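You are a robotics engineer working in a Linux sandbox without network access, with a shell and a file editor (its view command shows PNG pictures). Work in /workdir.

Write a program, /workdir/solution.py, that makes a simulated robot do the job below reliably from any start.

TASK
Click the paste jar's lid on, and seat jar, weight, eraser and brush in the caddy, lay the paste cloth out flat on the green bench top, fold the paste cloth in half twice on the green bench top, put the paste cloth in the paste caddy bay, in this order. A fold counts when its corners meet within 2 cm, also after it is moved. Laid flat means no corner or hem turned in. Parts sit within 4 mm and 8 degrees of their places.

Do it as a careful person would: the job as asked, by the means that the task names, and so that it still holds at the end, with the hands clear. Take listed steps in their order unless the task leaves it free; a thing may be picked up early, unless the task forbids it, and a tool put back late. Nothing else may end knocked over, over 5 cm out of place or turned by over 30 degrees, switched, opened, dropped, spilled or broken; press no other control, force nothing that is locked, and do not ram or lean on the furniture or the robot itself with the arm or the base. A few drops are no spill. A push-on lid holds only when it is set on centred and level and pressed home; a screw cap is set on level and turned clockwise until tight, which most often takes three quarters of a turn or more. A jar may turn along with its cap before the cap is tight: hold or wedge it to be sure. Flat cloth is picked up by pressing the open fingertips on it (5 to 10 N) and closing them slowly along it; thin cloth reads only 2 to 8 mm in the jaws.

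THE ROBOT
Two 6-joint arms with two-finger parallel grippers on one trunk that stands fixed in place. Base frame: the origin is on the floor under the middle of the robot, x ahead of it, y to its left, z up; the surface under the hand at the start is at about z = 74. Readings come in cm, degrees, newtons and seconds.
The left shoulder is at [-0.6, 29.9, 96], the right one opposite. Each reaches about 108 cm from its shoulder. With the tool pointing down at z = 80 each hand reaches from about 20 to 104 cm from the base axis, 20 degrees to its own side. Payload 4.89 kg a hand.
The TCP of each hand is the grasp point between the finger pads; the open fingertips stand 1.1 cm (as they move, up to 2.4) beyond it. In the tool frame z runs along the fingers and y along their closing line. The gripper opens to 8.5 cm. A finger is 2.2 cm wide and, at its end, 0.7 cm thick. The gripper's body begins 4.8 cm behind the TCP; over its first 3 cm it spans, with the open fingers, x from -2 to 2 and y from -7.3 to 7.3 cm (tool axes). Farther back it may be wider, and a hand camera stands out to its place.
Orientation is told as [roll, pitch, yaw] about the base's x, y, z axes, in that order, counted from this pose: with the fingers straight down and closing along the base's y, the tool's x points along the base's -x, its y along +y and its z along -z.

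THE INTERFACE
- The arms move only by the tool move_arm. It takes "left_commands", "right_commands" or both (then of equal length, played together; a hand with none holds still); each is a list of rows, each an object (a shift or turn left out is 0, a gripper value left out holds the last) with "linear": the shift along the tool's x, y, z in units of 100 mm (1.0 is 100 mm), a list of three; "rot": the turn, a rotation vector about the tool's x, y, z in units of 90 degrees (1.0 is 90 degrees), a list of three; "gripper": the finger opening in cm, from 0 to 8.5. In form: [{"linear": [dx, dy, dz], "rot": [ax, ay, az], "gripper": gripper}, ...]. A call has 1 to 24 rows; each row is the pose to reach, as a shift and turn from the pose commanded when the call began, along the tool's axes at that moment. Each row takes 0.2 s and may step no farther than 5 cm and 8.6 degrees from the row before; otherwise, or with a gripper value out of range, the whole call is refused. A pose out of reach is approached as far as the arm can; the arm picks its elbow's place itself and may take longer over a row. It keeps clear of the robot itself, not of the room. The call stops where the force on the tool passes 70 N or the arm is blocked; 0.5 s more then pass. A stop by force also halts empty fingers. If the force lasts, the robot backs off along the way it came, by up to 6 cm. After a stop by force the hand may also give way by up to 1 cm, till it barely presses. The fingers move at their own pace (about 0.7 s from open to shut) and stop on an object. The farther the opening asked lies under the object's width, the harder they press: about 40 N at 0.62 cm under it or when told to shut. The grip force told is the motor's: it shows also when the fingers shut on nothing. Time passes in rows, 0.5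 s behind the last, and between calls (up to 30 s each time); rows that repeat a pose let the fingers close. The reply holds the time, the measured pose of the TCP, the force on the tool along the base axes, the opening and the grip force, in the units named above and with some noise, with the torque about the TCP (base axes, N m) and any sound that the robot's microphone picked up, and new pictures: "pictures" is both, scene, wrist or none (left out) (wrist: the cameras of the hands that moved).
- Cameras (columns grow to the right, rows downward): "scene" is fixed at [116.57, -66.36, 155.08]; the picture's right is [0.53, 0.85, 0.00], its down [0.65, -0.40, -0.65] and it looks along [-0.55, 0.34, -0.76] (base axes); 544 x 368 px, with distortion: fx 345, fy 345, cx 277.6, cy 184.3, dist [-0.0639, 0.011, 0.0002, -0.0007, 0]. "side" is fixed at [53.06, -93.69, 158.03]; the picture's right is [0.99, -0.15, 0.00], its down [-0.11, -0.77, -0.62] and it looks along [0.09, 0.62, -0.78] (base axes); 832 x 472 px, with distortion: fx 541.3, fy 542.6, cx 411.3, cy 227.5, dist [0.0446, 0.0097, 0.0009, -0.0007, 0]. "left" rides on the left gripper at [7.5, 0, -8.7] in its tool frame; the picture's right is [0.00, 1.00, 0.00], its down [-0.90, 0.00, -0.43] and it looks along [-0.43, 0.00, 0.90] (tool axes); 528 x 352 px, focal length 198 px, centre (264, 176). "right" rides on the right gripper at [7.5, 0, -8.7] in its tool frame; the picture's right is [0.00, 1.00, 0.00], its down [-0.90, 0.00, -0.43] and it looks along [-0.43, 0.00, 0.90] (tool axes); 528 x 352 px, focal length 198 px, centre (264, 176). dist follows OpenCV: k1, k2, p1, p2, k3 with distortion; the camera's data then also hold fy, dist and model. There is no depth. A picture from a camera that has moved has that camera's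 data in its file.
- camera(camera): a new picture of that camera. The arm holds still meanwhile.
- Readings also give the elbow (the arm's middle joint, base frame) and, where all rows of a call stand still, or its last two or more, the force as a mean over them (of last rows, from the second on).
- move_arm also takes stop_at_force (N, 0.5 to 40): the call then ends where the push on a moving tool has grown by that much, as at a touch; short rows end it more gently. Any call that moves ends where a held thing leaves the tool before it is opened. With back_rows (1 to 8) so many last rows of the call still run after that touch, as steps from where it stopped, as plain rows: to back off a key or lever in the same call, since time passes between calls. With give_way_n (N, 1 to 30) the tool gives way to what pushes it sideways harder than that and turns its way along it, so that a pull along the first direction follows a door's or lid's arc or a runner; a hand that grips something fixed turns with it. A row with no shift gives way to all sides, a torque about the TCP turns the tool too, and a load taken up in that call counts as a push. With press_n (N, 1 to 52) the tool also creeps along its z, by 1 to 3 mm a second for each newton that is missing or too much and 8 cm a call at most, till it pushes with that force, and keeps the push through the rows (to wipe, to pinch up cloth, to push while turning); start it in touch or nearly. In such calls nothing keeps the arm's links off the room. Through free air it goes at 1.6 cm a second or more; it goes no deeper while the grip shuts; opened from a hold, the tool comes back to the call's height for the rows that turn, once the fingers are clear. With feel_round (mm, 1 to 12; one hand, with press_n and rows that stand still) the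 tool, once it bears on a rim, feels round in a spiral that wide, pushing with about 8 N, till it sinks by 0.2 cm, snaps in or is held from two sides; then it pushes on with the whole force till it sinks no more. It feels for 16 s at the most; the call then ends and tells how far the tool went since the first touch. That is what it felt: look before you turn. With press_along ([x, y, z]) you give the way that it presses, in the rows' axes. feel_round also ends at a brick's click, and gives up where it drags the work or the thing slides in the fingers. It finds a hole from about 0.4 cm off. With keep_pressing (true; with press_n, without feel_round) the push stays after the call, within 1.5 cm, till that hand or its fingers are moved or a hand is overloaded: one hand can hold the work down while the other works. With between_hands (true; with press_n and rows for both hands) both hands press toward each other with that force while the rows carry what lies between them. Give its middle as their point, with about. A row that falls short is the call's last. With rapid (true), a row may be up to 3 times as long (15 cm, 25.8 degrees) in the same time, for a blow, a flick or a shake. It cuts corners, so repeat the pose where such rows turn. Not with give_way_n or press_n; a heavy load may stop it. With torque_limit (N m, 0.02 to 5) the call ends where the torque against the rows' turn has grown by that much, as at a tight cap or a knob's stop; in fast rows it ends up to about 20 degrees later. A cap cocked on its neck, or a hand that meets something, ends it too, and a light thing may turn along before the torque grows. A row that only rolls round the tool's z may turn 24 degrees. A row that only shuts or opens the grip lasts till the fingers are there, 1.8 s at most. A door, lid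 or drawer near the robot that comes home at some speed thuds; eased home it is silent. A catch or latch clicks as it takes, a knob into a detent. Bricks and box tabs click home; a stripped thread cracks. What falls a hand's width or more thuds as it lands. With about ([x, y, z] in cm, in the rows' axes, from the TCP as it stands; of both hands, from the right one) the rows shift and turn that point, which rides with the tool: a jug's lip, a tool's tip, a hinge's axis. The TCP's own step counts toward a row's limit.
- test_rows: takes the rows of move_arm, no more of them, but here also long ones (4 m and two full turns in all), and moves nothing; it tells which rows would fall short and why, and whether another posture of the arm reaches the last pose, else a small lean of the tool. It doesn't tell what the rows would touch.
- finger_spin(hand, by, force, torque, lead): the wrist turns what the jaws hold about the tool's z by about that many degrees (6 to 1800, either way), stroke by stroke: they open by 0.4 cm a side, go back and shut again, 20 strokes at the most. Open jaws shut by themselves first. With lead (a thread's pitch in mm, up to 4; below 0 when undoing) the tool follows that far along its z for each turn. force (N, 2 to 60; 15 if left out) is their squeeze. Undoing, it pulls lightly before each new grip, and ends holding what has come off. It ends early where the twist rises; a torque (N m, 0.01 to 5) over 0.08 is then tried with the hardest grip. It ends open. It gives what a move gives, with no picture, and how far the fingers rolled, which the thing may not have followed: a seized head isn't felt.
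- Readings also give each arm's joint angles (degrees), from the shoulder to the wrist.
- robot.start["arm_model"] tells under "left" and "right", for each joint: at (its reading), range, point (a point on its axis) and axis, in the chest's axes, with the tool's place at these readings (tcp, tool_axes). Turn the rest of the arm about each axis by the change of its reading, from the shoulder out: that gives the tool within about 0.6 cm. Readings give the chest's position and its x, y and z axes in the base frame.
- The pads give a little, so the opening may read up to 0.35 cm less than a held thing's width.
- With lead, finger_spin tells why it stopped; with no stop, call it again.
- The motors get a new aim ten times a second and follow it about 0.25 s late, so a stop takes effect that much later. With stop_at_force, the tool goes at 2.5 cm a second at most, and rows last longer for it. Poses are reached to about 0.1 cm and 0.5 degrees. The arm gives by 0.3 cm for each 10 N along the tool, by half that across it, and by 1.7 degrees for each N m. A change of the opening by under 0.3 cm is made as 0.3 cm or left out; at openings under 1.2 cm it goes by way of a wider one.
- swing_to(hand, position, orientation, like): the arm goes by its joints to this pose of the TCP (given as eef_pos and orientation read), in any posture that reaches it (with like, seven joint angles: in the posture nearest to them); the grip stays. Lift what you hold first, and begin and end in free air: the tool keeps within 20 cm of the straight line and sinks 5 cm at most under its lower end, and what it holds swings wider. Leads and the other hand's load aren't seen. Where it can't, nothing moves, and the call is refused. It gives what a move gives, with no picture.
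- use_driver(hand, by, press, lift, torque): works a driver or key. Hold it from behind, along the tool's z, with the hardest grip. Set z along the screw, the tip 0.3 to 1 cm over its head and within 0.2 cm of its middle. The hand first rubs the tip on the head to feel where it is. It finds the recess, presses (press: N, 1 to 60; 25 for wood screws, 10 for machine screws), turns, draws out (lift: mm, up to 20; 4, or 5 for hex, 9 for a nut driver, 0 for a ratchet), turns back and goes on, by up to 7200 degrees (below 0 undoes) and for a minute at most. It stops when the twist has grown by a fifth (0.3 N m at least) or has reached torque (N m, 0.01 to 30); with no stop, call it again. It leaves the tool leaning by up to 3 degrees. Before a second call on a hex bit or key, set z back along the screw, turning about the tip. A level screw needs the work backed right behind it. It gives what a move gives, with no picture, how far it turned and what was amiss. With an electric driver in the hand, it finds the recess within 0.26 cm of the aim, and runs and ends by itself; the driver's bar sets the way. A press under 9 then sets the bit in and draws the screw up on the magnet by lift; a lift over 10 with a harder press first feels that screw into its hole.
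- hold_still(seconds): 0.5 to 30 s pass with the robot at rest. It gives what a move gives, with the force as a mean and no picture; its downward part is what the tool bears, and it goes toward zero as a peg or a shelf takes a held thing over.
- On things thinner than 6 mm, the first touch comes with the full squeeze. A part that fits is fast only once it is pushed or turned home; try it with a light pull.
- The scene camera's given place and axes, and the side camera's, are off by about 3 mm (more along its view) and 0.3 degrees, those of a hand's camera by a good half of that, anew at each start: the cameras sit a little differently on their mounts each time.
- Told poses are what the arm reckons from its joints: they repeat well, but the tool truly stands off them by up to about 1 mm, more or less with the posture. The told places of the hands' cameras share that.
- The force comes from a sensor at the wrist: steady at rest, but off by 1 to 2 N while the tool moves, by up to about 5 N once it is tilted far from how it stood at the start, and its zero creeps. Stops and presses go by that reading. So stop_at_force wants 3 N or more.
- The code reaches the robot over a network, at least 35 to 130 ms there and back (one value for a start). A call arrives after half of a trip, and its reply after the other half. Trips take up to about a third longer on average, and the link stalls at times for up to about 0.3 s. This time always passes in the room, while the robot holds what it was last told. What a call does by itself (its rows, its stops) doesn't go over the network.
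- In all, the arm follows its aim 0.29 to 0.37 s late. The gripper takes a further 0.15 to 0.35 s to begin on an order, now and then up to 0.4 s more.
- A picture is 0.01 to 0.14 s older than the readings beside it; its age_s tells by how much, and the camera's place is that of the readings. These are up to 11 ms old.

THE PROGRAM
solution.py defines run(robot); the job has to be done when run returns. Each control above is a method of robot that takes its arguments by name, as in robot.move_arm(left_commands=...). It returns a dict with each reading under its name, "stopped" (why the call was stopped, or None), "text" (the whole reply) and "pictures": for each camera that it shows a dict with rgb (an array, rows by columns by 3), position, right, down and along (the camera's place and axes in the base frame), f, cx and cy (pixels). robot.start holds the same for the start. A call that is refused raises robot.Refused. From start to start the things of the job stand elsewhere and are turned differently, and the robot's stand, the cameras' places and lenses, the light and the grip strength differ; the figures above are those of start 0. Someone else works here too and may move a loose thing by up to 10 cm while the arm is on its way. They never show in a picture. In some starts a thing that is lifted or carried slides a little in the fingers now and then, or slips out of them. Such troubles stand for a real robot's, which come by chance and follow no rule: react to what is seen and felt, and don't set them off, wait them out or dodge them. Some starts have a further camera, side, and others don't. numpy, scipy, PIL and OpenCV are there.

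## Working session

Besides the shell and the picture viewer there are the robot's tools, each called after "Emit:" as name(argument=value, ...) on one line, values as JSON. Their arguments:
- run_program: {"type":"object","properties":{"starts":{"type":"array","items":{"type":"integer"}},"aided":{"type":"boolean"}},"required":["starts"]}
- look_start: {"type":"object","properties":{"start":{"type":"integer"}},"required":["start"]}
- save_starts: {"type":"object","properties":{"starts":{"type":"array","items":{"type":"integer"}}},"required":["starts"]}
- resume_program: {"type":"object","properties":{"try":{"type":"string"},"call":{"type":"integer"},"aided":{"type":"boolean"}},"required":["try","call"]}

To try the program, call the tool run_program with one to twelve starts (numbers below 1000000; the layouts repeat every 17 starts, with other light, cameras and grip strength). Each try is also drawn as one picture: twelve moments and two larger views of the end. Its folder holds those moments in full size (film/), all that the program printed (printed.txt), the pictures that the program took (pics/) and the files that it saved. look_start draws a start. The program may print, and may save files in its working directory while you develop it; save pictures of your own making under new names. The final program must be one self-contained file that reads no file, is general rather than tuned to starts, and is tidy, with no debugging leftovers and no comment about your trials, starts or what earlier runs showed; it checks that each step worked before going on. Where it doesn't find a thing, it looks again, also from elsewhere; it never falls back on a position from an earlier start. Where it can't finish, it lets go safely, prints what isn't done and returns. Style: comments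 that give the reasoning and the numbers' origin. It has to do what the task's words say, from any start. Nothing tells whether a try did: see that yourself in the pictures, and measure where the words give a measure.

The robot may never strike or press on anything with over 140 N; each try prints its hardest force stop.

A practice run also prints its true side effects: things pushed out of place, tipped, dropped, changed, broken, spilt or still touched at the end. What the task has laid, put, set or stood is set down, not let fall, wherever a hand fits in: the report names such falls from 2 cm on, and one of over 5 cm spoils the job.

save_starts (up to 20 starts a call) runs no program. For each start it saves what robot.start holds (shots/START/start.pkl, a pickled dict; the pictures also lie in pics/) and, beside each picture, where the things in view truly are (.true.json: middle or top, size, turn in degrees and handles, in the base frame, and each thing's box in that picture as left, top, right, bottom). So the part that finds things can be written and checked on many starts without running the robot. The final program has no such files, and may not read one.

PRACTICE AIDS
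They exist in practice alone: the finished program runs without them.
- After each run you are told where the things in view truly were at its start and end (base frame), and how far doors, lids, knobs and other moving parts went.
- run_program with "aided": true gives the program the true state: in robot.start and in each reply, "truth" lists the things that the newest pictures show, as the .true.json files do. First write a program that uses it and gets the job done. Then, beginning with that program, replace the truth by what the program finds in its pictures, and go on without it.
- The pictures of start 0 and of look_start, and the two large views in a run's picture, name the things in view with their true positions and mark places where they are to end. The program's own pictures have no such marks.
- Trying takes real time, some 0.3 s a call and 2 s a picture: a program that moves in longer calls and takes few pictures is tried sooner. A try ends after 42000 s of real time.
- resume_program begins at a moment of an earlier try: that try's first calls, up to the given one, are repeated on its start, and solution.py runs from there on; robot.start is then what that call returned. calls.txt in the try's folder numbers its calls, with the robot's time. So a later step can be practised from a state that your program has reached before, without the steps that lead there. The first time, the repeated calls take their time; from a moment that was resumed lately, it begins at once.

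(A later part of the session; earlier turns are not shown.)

```bash
cd /workdir && ls && wc -l dev/src/*.py dev/*.py solution.py
```

```text
__pycache__
dev
mk.sh
pics
runs
shots
solution.py
start0
   57 dev/src/a_geom.py
  150 dev/src/b_rig.py
   59 dev/src/x_dev.py
  139 dev/base.py
   79 dev/cl.py
   34 dev/e1.py
   81 dev/e2.py
   35 dev/e3.py
   35 dev/e4.py
   56 dev/e5.py
   23 dev/fake.py
   19 dev/mont.py
   61 dev/parts_dev.py
   30 dev/show.py
   32 dev/u.py
  462 solution.py
 1352 total
```

```bash
cd /workdir && cat dev/src/a_geom.py dev/src/b_rig.py dev/src/x_dev.py
```

```text
import cv2
import numpy as np
from scipy import ndimage
from scipy.optimize import least_squares
from scipy.spatial.transform import Rotation

# ---------------------------------------------------------------- geometry

DOWN = np.diag([-1.0, 1.0, -1.0])   # tool axes at orientation [0, 0, 0], from the interface


def wrap(a, period=360):
    return (a + period / 2) % period - period / 2


def bearing(v):
    return float(np.degrees(np.arctan2(v[1], v[0])))


def unit(a):
    return np.array([np.cos(np.radians(a)), np.sin(np.radians(a))])


def norm(v):
    return float(np.linalg.norm(v))


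def at(xy, z):
    return np.array([xy[0], xy[1], z], float)


def spin(a):
    return Rotation.from_euler("z", a, degrees=True).as_matrix()


def turned(xy, a):
    return np.asarray(xy, float) @ spin(a)[:2, :2].T


def tool(yaw, lean=(0.0, 0.0)):
    """Tool axes. The jaws close along yaw + 90 and the camera sits at yaw + 180; lean is a
    level vector, in degrees, that tells where the fingers point off the vertical."""
    tip = Rotation.from_rotvec([lean[1], -lean[0], 0.0], degrees=True).as_matrix()
    return tip @ spin(yaw) @ DOWN


def yaw_and_lean(axes):
    z = axes[:, 2]
    off = norm(z[:2])
    lean = z[:2] / max(off, 1e-9) * np.degrees(np.arctan2(off, -z[2]))
    upright = (tool(0, lean) @ DOWN).T @ axes
    return bearing(-upright[:, 0]), lean


def tip_length(opening):
    """How far the fingertips stand beyond the TCP: the jaws swing on links (felt on the bench)."""
    return float(np.interp(opening, [0, 3, 5, 7, 8.5], [2.4, 2.35, 2.15, 1.7, 1.1]))


# ---------------------------------------------------------------- the arms

class Trouble(Exception):
    """A step that could not be done; the message says which."""


class Rig:
    """The robot, commanded by absolute poses (TCP, tool axes) in a frame of the caller's choice."""

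    # Lengths from robot.start["arm_model"]: TCP to wrist, the wrist's two offsets, and the
    # 81.7 cm of upper arm plus forearm, less a margin that keeps the elbow from locking.
    HAND, SIDE_OFFSET, WRIST_OFFSET, SPAN = 24.2, 13.4, 10.0, 80.3

    def __init__(self, robot):
        self.robot = robot
        self.last = dict(robot.start)
        self.origin, self.axes = np.zeros(3), np.eye(3)

    def local(self, point):
        return (np.asarray(point, float) - self.origin) @ self.axes

    def shoulder(self, hand):
        in_chest = np.array(self.robot.start["arm_model"][hand]["point"][0])
        return self.local(self.robot.start["chest position"] + in_chest @ self.robot.start["chest axes"])

    def pose(self, hand):
        turn = Rotation.from_euler("xyz", self.last[hand + "_orientation"], degrees=True)
        return self.local(self.last[hand + "_eef_pos"]), self.axes.T @ turn.as_matrix() @ DOWN

    def width(self, hand):
        return self.last[hand + "_grip_width"]

    def call(self, control, **arguments):
        reply = getattr(self.robot, control)(**arguments)
        self.last.update(reply)
        return reply

    # -- reach

    def heading(self, hand, point, axes=DOWN):
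        """Bearing of the arm's plane, which passes the wrist on the outer side."""
        wrist = point - self.HAND * axes[:, 2] - self.shoulder(hand)
        aside = np.degrees(np.arcsin(min(1.0, self.SIDE_OFFSET / norm(wrist[:2]))))
        return bearing(wrist) + (aside if hand == "left" else -aside)

    def stretch(self, hand, point, axes):
        """The distance that upper arm and forearm must span for this pose."""
        plane = np.array([at(unit(self.heading(hand, point, axes)), 0), [0, 0, 1]])
        wrist = plane @ (point - self.HAND * axes[:, 2] - self.shoulder(hand))
        z = plane @ axes[:, 2]
        return norm(wrist - self.WRIST_OFFSET * np.array([-z[1], z[0]]) / norm(z))

    def outward(self, hand, point):
        return bearing(np.asarray(point)[:2] - self.shoulder(hand)[:2])

    def least_lean(self, hand, points, yaw, toward=None):
        """The smallest lean toward this bearing that brings all points within reach."""
        points = np.atleast_2d(points)
        way = unit(self.outward(hand, points.mean(0)) if toward is None else toward)
        for size in range(0, 60, 2):
            if all(self.stretch(hand, p, tool(yaw, size * way)) < self.SPAN for p in points):
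                break
        return size * way

    def reaching(self, hand, point, yaw, toward=None):
        point = np.asarray(point, float)
        return point, tool(yaw, self.least_lean(hand, point, yaw, toward))

    def facing(self, hand, point, line):
        """Of the two yaws along this line, the one with the camera on the robot's side."""
        ahead = self.heading(hand, at(point, 80))
        return ahead + wrap(line - ahead, 180)

    # -- motion

    def _yaw_change(self, hand, start, end):
        """The last joint stops at 175 degrees from the arm's heading, so go round the other way."""
        headings = [self.heading(hand, *pose) for pose in (start, end)]
        rolls = [wrap(yaw_and_lean(pose[1])[0] - h) for pose, h in zip((start, end), headings)]
        return rolls[1] - rolls[0] + wrap(headings[1] - headings[0])

    def _sample(self, paths, step, turn):
        """Cuts the hands' ways into equally many poses, no farther apart than step and turn."""
        now = {hand: self.pose(hand) for hand in paths}
        poses = {hand: [] for hand in paths}
        for goals in zip(*paths.values()):
            legs, count = {}, 1
            for hand, (point, axes) in zip(paths, goals):
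                start = now[hand]
                now[hand] = end = (np.asarray(point, float), start[1] if axes is None else axes)
                (yaw, lean), (_, end_lean) = yaw_and_lean(start[1]), yaw_and_lean(end[1])
                swing = self._yaw_change(hand, start, end)
                legs[hand] = start[0], end[0] - start[0], yaw, swing, lean, end_lean - lean
                need = max(norm(end[0] - start[0]) / step, (abs(swing) + norm(end_lean - lean)) / turn)
                count = max(count, int(np.ceil(need)))
            for hand, (p, shift, yaw, swing, lean, tip) in legs.items():
                poses[hand] += [(p + s * shift, tool(yaw + s * swing, lean + s * tip))
                                for s in np.arange(1, count + 1) / count]
        return poses

    def move(self, paths, step=4.5, turn=8.0, grip=None, fast=False, **options):
        """Moves each hand of paths through its list of (point, axes or None to keep them)."""
        if fast:
            step, turn, options["rapid"] = 10.0, 22.0, True
        poses = self._sample(paths, step, turn)
        for first in range(0, len(next(iter(poses.values()))), 24):
            for hand in paths:
                here, frame = self.pose(hand)
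                options[hand + "_commands"] = [
                    {"linear": ((point - here) @ frame / 10).tolist(),
                     "rot": (Rotation.from_matrix(frame.T @ axes).as_rotvec(degrees=True) / 90).tolist(),
                     **({} if grip is None else {"gripper": float(grip)})}
                    for point, axes in poses[hand][first:first + 24]]
            reply = self.call("move_arm", **options)
            if reply["stopped"]:
                break
        return reply

    def go(self, hand, *path, **options):
        return self.move({hand: path}, **options)

    def shift(self, hand, by, **options):
        return self.go(hand, (self.pose(hand)[0] + by, None), **options)

    def grip(self, hands, opening, **options):
        """Two rows that stand still, so that the fingers arrive."""
        for hand in [hands] if isinstance(hands, str) else hands:
            options[hand + "_commands"] = [{"gripper": float(opening)}] * 2
        return self.call("move_arm", **options)

    def travel(self, hand, point, axes, clear, **options):
        """Goes up to the height clear, across, and down to the pose."""
        here, now = self.pose(hand)
        path = [(at(here, clear), now)] if here[2] < clear - 0.5 else []
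        if point[2] < clear - 0.5:
            path.append((at(point, clear), axes))
        return self.go(hand, *path, (point, axes), **options)

    def plumb(self, hand):
        """Straight down, in the tool's axes."""
        return (-self.pose(hand)[1][2]).tolist()

    def picture(self, camera):
        shot = dict(self.call("camera", camera=camera)["pictures"][camera])
        shot["position"] = self.local(shot["position"])
        for axis in ("right", "down", "along"):
            shot[axis] = np.asarray(shot[axis]) @ self.axes
        return shot


import os,re,pickle,json,time
LOG=open('log.txt','w') if '__DEV__' not in globals() else None
def log(*a): print(*a,file=LOG,flush=True)
def startno():
    m=re.search(r'start(\d+)',os.getcwd()); return int(m.group(1)) if m else None
class Dev(Rig):
    def __init__(s,robot):
        super().__init__(robot); s.truth={}; s.n=0; s.tr(robot.start)
        bay=s.truth['paste caddy bay']; s.origin=at(bay['top'],0); s.axes=spin(bay['yaw']+90)
    def tr(s,o):
        for t in o.get('truth') or []: s.truth[t['name']]=t
    def call(s,c,**a):
        o=super().call(c,**a); s.tr(o)
        if o.get('stopped') and 'stop_at_force' not in a: log('  STOP',o['time'],o['stopped'][:150])
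        if 'short' in o.get('text',''): log('  SHORT',o['time'],[l for l in o['text'].split('\n') if 'short' in l][0][:200])
        return o
    def corners(s): return s.local(s.truth['paste cloth']['own_corners'])
    def cam(s,c,tag):
        p=s.picture(c); s.n+=1; p['truth']=json.loads(json.dumps(s.truth)); p['frame']=(s.origin,bearing(s.axes[:,0]))
        if 'paste cloth' in s.truth: p['corners']=s.corners(); p['open']=s.truth['paste cloth']['lies_open']
        pickle.dump(p,open('p%03d_%s.pkl'%(s.n,tag),'wb')); return p
    def st(s,h,tag=''):
        l=s.last; p,R=s.pose(h); y,le=yaw_and_lean(R); log(tag,'t',l['time'],h,p.round(2),round(y),le.round(),'F',l[h+'_contact_force'],'w',l[h+'_grip_width'])
    def cl(s,tag=''):
        log(tag,'t',s.last['time'],'cloth',(s.corners()-[0,0,74]).round(1).tolist(),s.truth['paste cloth']['lies_open'],s.truth['paste cloth']['top_z'])
    def look(s,h,c,tag,z=102):
        psi=s.heading(h,at(c,z)); p=at(np.array(c[:2])+2*unit(psi),z)
        for k in range(30):
            if s.stretch(h,p,tool(psi))<79: break
            p=p-at(unit(s.outward(h,p)),0)
        s.travel(h,p,tool(psi),86,grip=8.5,fast=True); s.cam(h,tag); s.cl(tag)
    def park(s,h):
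        b=s.shoulder(h); p=at(b[:2]+52*unit(s.outward(h,[-20,-50])+(25 if h=='left' else -25)),100)
        s.travel(h,p,tool(s.heading(h,p)),90,fast=True)
def sqfit(c,skip=None):
    idx=[i for i in range(4) if i!=skip]
    best=None
    for sg in(1,-1):
        T=np.array([unit(sg*90*i)*17.68 for i in range(4)]); A=T[idx]-T[idx].mean(0); B=c[idx,:2]-c[idx,:2].mean(0)
        a=np.degrees(np.arctan2((A[:,0]*B[:,1]-A[:,1]*B[:,0]).sum(),(A*B).sum()))
        m=c[idx,:2].mean(0)-turned(T[idx].mean(0),a); Q=turned(T,a)+m; e=np.linalg.norm(Q-c[:,:2],axis=1)
        if best is None or e[idx].max()<best[0]: best=(e[idx].max(),m,a,Q,e)
    return best
def tippose(tip,R,w=0):
    """TCP for a fingertip whose lowest edge is at tip[2]"""
    return tip-tip_length(w)*R[:,2]+[0,0,1.1*abs(R[2,0])],R
def pinch(b,h,g,yaw,w,z=74.2,force=7,toward=None):
    R=b.reaching(h,at(g,z+2.4),yaw,(yaw if abs(wrap(yaw-b.outward(h,g)))<90 else yaw+180) if toward is None else toward)[1]
    b.travel(h,*tippose(at(g,z+1.0),R,w),z+8,grip=w,fast=True)
    b.shift(h,[0,0,-4],step=1,stop_at_force=4)
    b.grip(h,0,press_n=force,press_along=b.plumb(h)); b.st(h,'pinch w%.1f'%w)
    return b.width(h)>0.08
def shove(b,h,m,to,turn,force=4):
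    psi=b.heading(h,at(m,76)); y=psi-turn/2
    b.travel(h,at(m,76.4),tool(y),81,grip=8.5,fast=True)
    b.shift(h,[0,0,-3],step=1,stop_at_force=3); z=b.pose(h)[0][2]
    b.go(h,(at(to,z),tool(y+turn)),step=1.5,turn=5,press_n=force)
```

```bash
cd /workdir && cat dev/cl.py dev/parts_dev.py dev/e5.py
```

```text
class Abort(Exception): pass
def tilted(b,h,g,yaw,z=76.6):
    """lean about the closing line only"""
    return b.reaching(h,at(g,z),yaw,yaw if abs(wrap(yaw-b.outward(h,g)))<90 else yaw+180)[1]
def pinch(b,h,g,yaw,w,z=74.2,force=7,R=None,fast=True):
    R=tilted(b,h,g,yaw) if R is None else R
    b.travel(h,*tippose(at(g,z+.8),R,w),z+7,grip=w,fast=fast)
    b.shift(h,[0,0,-2.5],step=1,stop_at_force=4)
    b.grip(h,0,press_n=force,press_along=b.plumb(h)); b.st(h,'pinch w%.1f'%w)
    return b.width(h)>0.1
def unpinch(b,hs,w,force=3):
    for h in hs:
        b.shift(h,[0,0,-3],step=1,stop_at_force=3); b.grip(h,w,press_n=force,press_along=b.plumb(h))
    b.move({h:[(b.pose(h)[0]+[0,0,5],None)] for h in hs})
def drag(b,h,g,lie,yd,off=-40,d=4,w=5):
    yaw=b.facing(h,g,lie+90)
    if abs(wrap(yaw+off-lie-b.heading(h,at([-39,yd],90))))>150 and norm(yaw_and_lean(tilted(b,h,g+4*unit(lie),yaw))[1])<1: yaw+=180
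    for k in range(3):
        p=g+unit(lie)*(d+.4*k)
        if pinch(b,h,p,yaw,w+.6*k,74.6,8):
            b.shift(h,[0,0,3])
            if b.width(h)>.1: break
        b.go(h,(at(p,82),None),grip=w)
    else: raise Abort('tray pinch')
    y1=yaw+off-lie; rc=b.reaching
    b.go(h,rc(h,at(p,95),yaw),rc(h,at(p-[6,0],112),yaw),rc(h,[-39,yd,112],y1),step=4.8)
    b.go(h,rc(h,[-39,yd,79],y1),rc(h,[-30,yd,78],y1),rc(h,[-9,yd,77.5],y1),step=3)
    b.grip(h,3); b.shift(h,[0,0,5])
def fit(b):
    C=b.corners(); fs=[sqfit(C,i) for i in range(4)]; return min(fs,key=lambda f:f[0])
def shove(b,h,m,to,turn,force=4):
    psi=b.heading(h,at(m,76)); y=psi-turn/2
    b.travel(h,at(m,76.4),tool(y),81,grip=8.5,fast=True)
    b.shift(h,[0,0,-3],step=1,stop_at_force=3); z=b.pose(h)[0][2]
    via=[(np.array([min(m[0],-21.5),to[1],z]),tool(y+turn*.7))] if abs(turn)>20 else []
    b.go(h,*via,(at(to,z),tool(y+turn)),step=1.5,turn=5,press_n=force)
def sweep(b,h,i,z):
    _,m,a,Q,e=fit(b); c=b.corners()[i][:2]; u=(Q[i]-m)/norm(Q[i]-m); s=c-2.5*u; R=tool(b.facing(h,c,bearing(u)))
    b.travel(h,at(s,z),R,81,grip=0,fast=True); b.go(h,(at((c+Q[i])/2+.5*u,z),None),(at(Q[i],z+1),None),(at(Q[i],82),None),step=1.5); b.look(h,m,'swept')
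def hold(b,spots,u,w,spread=0,z=74.2,force=7):
    """spots: hand -> function giving the corner now. returns hand -> (yaw, side lean)"""
    G={}
    for h,f in spots.items():
        o=[g for k,g in spots.items() if k!=h][0]
        for k in range(3):
            c=f(); inw=turned(u,90); inw=inw*np.sign(inw@(o()-c)); g=c+(w/2+1.0+.3*k)*u+1.3*inw
            yaw=bearing(inw)
            if abs(wrap(yaw-b.heading(h,at(g,80))))>140: yaw+=180
            lean=spread*inw; way=inw*np.sign(inw@unit(b.outward(h,g)))
            while b.stretch(h,*tippose(at(g,z+1),tool(yaw,lean),w))>b.SPAN and norm(lean)<30: lean=lean+2*way
            if pinch(b,h,g,yaw,w+.5*k,z,force,R=tool(yaw,lean),fast=False):
                b.shift(h,[0,0,1]); b.cam(h,'pinched')
                if b.width(h)>.1: break
            b.go(h,(at(g,80),None),grip=w); b.cam(h,'missed')
        else: raise Abort('corner pinch')
        G[h]=dict(yaw=yaw-bearing(u),side=-np.sign(inw@turned(u,90)),spread=spread,w=w+.5*k)
    return G
def carry(b,G,pts,u,span,step=3,flat=False):
    paths={}; v=turned(u,90)
    for h,g in G.items():
        paths[h]=[]; y=g['yaw']+bearing(u)
        for n,p in enumerate(pts):
            t=np.array(p,float)+at(g['side']*span/2*v,0); lean=-g['side']*g['spread']*v; way=unit(b.outward(h,t))
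            if flat and n==len(pts)-1 and abs(way@v)>.6: way=v*np.sign(way@v)
            while b.stretch(h,*tippose(t,tool(y,lean)))>80.3 and norm(lean)<55: lean=lean+2*way
            paths[h].append(tippose(t,tool(y,lean)))
    r=b.move(paths,step=step)
    if r['stopped'] or min(b.width(h) for h in G)<.1: raise Abort('lost')
def letgo(b,G,extra=0,force=3):
    for h,g in G.items():
        b.shift(h,[0,0,-3],step=1,stop_at_force=3); b.grip(h,g['w']+extra,press_n=force,press_along=b.plumb(h))
    b.move({h:[(b.pose(h)[0]-5*b.pose(h)[1][:,2],None)] for h in G})
def underfold(b,G,p0,u,span,bottom,tag,z=0,fwd=12.5,extra=0):
    w=np.mean([g['w'] for g in G.values()]); L=24-w; inset=w/2+1; P=lambda s,h:at(p0+s*u,74.2+h)
    carry(b,G,[P(3,8),P(-2,L+2)],u,span,step=4.5); b.cl('hang')
    carry(b,G,[P(-2,L-.5),P(3,L-2),P(fwd,L-11.5)],u,span,step=2); [b.cam(h,tag+'half') for h in G]; b.cl('half')
    p0,u2=bottom(); u=u2 if u2@u>.9 else u
    carry(b,G,[P(8.5,L-14),P(inset+2,3+z),P(inset,2.2+z),P(inset,1.2+z)],u,span,step=2,flat=True); b.cam('right',tag+'end'); b.cl('end')
    letgo(b,G,extra)
NAMES={'lid':'jar lid','jar':'paste jar','weight':'brass weight','eraser':'eraser','brush':'paste brush'}
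HEIGHT={'lid':1.2,'jar':5.2,'weight':4.3,'eraser':2.8,'brush':1.3}
RADIUS={'lid':2.6,'jar':2.6,'weight':2.0,'eraser':2.4,'brush':.75}
TIPZ={'lid':.2,'jar':3.1,'weight':1.25,'eraser':1.35,'brush':.2}
SEAT={'jar':(6.8,-14.05,74.8),'weight':(-7.1,-14.05,74.8),'eraser':(-.25,-14.05,74.8),'brush':(0,-19.1,76.2)}
def where(b,n):
    t=b.truth[NAMES[n]]; return b.local(t['centre'])[:2],t['yaw']-bearing(b.axes[:,0])+(90 if n=='brush' else 0)
def obstacles(b,skip):
    O=[]
    for n in NAMES:
        if n==skip: continue
        c,a=where(b,n)
        O+=[(*(c+s*unit(a)),RADIUS[n],HEIGHT[n]) for s in (np.arange(-8,8.1,1) if n=='brush' else [0])]
    O+=[(-10.3,y,.3,3.4) for y in np.arange(-20,11,1.)]+[(-10.5,y,.3,1.8) for y in np.arange(-46,-23,1.)]
    return np.array(O)
def room(O,c,yaw,w):
    q=turned(O[:,:2]-c,-yaw); far=w/2+1.5+np.clip(O[:,3]-2,0,3)*.7
    return float(np.min(np.hypot(np.maximum(abs(q[:,0])-1.1,0),np.maximum(abs(q[:,1])-far,0))-O[:,2]))
def grasp(n,foot,yaw,lean,w):
    R=tool(yaw,lean*unit(yaw)); c=.5 if n in('lid','brush') else .8
    return foot+[0,0,TIPZ[n]+1.1*abs(R[2,0])-c*R[2,2]]-(tip_length(w)-c)*R[:,2],R
def plan(b,h,n,c,a,to):
    O=obstacles(b,n); w0=2*RADIUS[n]; opts=[]
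    if n=='eraser': pairs=[(a+90+i*180,j*180,4.0,0) for i in(0,1) for j in(0,1)]+[(a+i*180,90+j*180,3.0,12) for i in(0,1) for j in(0,1)]
    elif n=='brush': pairs=[(a+i*180,j*180,1.3,0) for i in(0,1) for j in(0,1)]
    else: pairs=[(b.outward(h,c)+i,b.outward(h,to),w0,0) for i in range(-90,91,10)]
    for y0,y1,w,cost in pairs:
        for lean in sorted(range(-30,27,2),key=abs):
            P=[grasp(n,at(c,74),y0,lean,w),grasp(n,to,y1,lean,w)]
            if all(b.stretch(h,p+[0,0,4],R)<b.SPAN for p,R in P):
                rolls=[abs(wrap(y-b.heading(h,*p))) for y,p in zip((y0,y1),P)]
                if max(rolls)<168: opts.append((cost+abs(lean)+sum(rolls)*.03+25*max(0,1.0-room(O,c,y0,w)),y0,y1,lean,w))
                break
    log('plan',n,np.round(min(opts),1),'room',round(room(O,c,min(opts)[1],min(opts)[4]),1)); return min(opts)[1:]
def above(b,h,p,R,z):
    q=at(p,z)
    while b.stretch(h,q,R)>b.SPAN: q=q-at(unit(b.outward(h,q)),0)*.5
    return q,R
def snd(r): return [l for l in r['text'].split('\n') if not re.match(r'(left|right|chest|time)',l)]
def carry_part(b,h,n,to):
    c,a=where(b,n); y0,y1,lean,w=plan(b,h,n,c,a,to); p,R=grasp(n,at(c,74),y0,lean,w)
    b.travel(h,*above(b,h,p,R,85),85,grip=8.5,fast=True); b.cam(h,'over_'+n)
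    b.go(h,(p+[0,0,HEIGHT[n]-TIPZ[n]+.7],R),grip=w+1.6); b.go(h,(p,R),step=1.5,stop_at_force=8); b.grip(h,0); b.st(h,'gripped '+n)
    q,R1=grasp(n,to,y1,lean,w)
    b.go(h,(p+[0,0,4],R),above(b,h,p,R,87),above(b,h,q,R1,87),(q+[0,0,4],R1)); b.cam(h,'held_'+n)
    b.go(h,(q+[0,0,1.4],R1)); r=b.go(h,(q-[0,0,.6],R1),step=.4,stop_at_force=4); dz=b.pose(h)[0][2]-q[2]; log('touch',n,round(dz,2),snd(r))
    if n=='lid':
        r=b.call('move_arm',**{h+'_commands':[{}]*8},press_n=25,press_along=b.plumb(h),feel_round=2); log('press25',round(b.pose(h)[0][2]-q[2],2),b.last[h+'_contact_force'],snd(r))
        r=b.call('move_arm',**{h+'_commands':[{}]*8},press_n=48,press_along=b.plumb(h)); log('press48',round(b.pose(h)[0][2]-q[2],2),b.last[h+'_contact_force'],snd(r))
    elif dz>.45:
        r=b.call('move_arm',**{h+'_commands':[{}]*4},press_n=10,press_along=b.plumb(h),feel_round=4); log('feel',(b.pose(h)[0]-q).round(2),snd(r))
    b.grip(h,w+.9); p,R=b.pose(h); b.go(h,(p+[0,0,4],R),above(b,h,p,R,87)); b.grip(h,8.5); b.cam(h,'set_'+n)
    t=b.truth[NAMES[n]]; log('SET',n,(b.local(t['centre'])-to).round(2),t['foot_top_z'],t['tilt'],round(where(b,n)[1]%180))
def parts(b):
    h=min(('left','right'),key=lambda h:norm(b.shoulder(h)[:2]-[6.8,-14])); b.park('left' if h=='right' else 'right')
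    for y in (-30,-2): b.look(h,[-20,y],'strip',z=98)
    for dy in (-70,0,70):
        y=b.outward(h,[0,-12])+dy; R=tool(y); b.go(h,above(b,h,np.array([0,-12,0]),R,88),fast=True); b.cam(h,'caddy')
    carry_part(b,h,'lid',at(where(b,'jar')[0],78.0))
    for n in SEAT: carry_part(b,h,n,np.array(SEAT[n]))
    b.look(h,[0,-12],'seated',z=92)
STARTS=[0,4,5,8,12,13,1,2,3,10,11,9]
def push_tray(b,x):
    t=b.truth['drip tray']; c=b.local(t['centre']); a=wrap(t['yaw']-bearing(b.axes[:,0]),90)
    g=c[:2]+turned([-9.85,7.5],a); h='right'; R=tool(b.facing(h,g,a+90))
    b.travel(h,at(g,77.3),R,84,grip=2.5,fast=True); b.grip(h,0); b.st(h,'tray')
    b.shift(h,[x-g[0],0,0],step=2); b.grip(h,2.5); b.shift(h,[0,0,7])
def job(b,k):
    parts(b); skew=b.shoulder('left')[0]<-100; Y=np.array([0,1.]); X=np.array([1.,0])
    g=b.corners()[1][:2]+4*unit(52); h=min(('right','left'),key=lambda h:norm(yaw_and_lean(tilted(b,h,g,b.facing(h,g,142)))[1]))
    if h=='right': b.park('left')
    b.look(h,[-3,-36],'tray',z=95)
    if skew: push_tray(b,-2); b.look(h,[4,-36],'tray2',z=95)
    yc=-35.5 if skew else -61; yd=-38 if skew else -62
    drag(b,h,b.corners()[1][:2],52,yd,off=[-40,-30][k%2])
    if h=='left': b.park(h); h='right'
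    b.look(h,[-20,yd],'laid'); to=np.array([-17.5,yc-1.5]); C=b.corners()[:,:2]; m=fit(b)[1]
    i=0 if norm(C[0]-C[1])>norm(C[2]-C[1])-1.5 else 2; sg=1 if i==0 else -1
    shove(b,h,m,to,-sg*50); b.look(h,to,'shoved')
    C=b.corners()[:,:2]
    if abs(norm(C[i]-C[3])-25)>3: raise Abort('no hem')
    corner=lambda i:(lambda:b.corners()[i][:2]); w=[4.8,4.4][k//2%2]; extra=[0,.7][k//4%2]; L=24-w
    u=turned(C[i]-C[3],-90*sg)/norm(C[i]-C[3]); b.park('right')
    G=hold(b,{'left':corner(3),'right':corner(i)},u,w); u=-sg*Y; p0=np.array([-17.7,yc])-12.5*u; P=lambda s,z:at(p0+s*u,74.2+z)
    carry(b,G,[P(6,8),P(17,L+3),P(26,L+2)],u,22.4,step=4.5)
    carry(b,G,[P(26,L-.5),P(21,L-2),P(w/2+4,4),P(w/2+1,2.5),P(w/2+1,1)],u,22.4,step=2.5,flat=True); letgo(b,G,extra)
    b.park('left'); b.look(h,to,'relaid')
    for n in range(3):
        e=fit(b)[4]; j=int(np.argmax(e+b.corners()[:,2]-74))
        if e[j]+b.corners()[j][2]-74>2.2: sweep(b,h,j,76.95)
    C=b.corners()[:,:2]; pick=lambda v:int(np.argmax(C@v)); nl,fl,nr,fr=pick([-1,1]),pick([1,1]),pick([-1,-1]),pick([1,-1])
    u=turned(C[fl]-C[nl],-90)/norm(C[fl]-C[nl]); b.park('right'); G=hold(b,{'left':corner(nl),'right':corner(fl)},u,w)
    def bottom():
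        C=b.corners()[:,:2]; return C[[nr,fr]].mean(0),turned(C[fr]-C[nr],-90)/norm(C[fr]-C[nr])
    underfold(b,G,np.array([-17.7,yc+12.5]),-Y,22.4,bottom,'f1',extra=extra)
    b.park('left'); b.look(h,[-18,yc+5],'fold1',z=95); C=b.corners(); log('FOLD1',(C[nl]-C[nr]).round(1),(C[fl]-C[fr]).round(1))
    C=C[:,:2]; near=C[[nl,nr]].mean(0); u=C[[fl,fr]].mean(0)-near; u/=norm(u); W=11.9; v=turned(u,-90); w2=[4.8,5.6][k%2]; spread=[20,26][k//2%2]
    b.park('right'); op=lambda:b.corners()[[nl,nr],:2].mean(0); fixed=near+W*v
    G=hold(b,{'left':op,'right':lambda:fixed},u,w2,spread,74.4,9)
    def bottom():
        c=b.corners()[[fl,fr],:2].mean(0); return c-Y*W/2,X
    underfold(b,G,np.array([-27.5,near[1]-W/2-1]),X,W-2.6,bottom,'f2',z=.5,fwd=[12,10][k//6],extra=extra)
    b.park('left'); C=b.corners(); c=C[:,:2].mean(0); b.look(h,c+[6,-6],'fold2',z=90); C=b.corners(); log('FOLD2',round(max(norm(p-q) for p in C for q in C),1),(C-at(c,74)).round(1).tolist())
    if not skew: b.park('right'); h='left'
    kind=k%3; d,w,line=[(4.2,5.5,45),(3.5,6,-45),(8.3,8,-45)][kind]; g=c+d*unit(-45); yaw=b.facing(h,g,line)
    if not pinch(b,h,g,yaw,w,74.8,10): raise Abort('packet')
    t=np.array([0.,0])+(d-8.3)*unit(-45); rc=b.reaching; tp=lambda xy,z:tippose(at(xy,z),tilted(b,h,xy,yaw,z+2.4))
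    b.go(h,rc(h,at(g,94),yaw)); b.cam('scene','carried'); b.cl('carried')
    b.go(h,rc(h,at(t+(8.3-d)*1.6*unit(-45),94),yaw),rc(h,at(t+(8.3-d)*1.6*unit(-45),88),yaw),tp(t,78),step=3)
    letgo(b,{h:{'w':w}}); b.look(h,[0,0],'bay',z=92); C=b.corners(); log('BAY',kind,round(max(norm(p-q) for p in C for q in C),1))
def run(robot):
    b=Dev(robot); t0=time.time()
    try: job(b,STARTS.index(startno()))
    except Abort as e: log('ABORT',e); b.cam('right','abort')
    except Exception:
        import traceback; log(traceback.format_exc())
    print(time.time()-t0)
```

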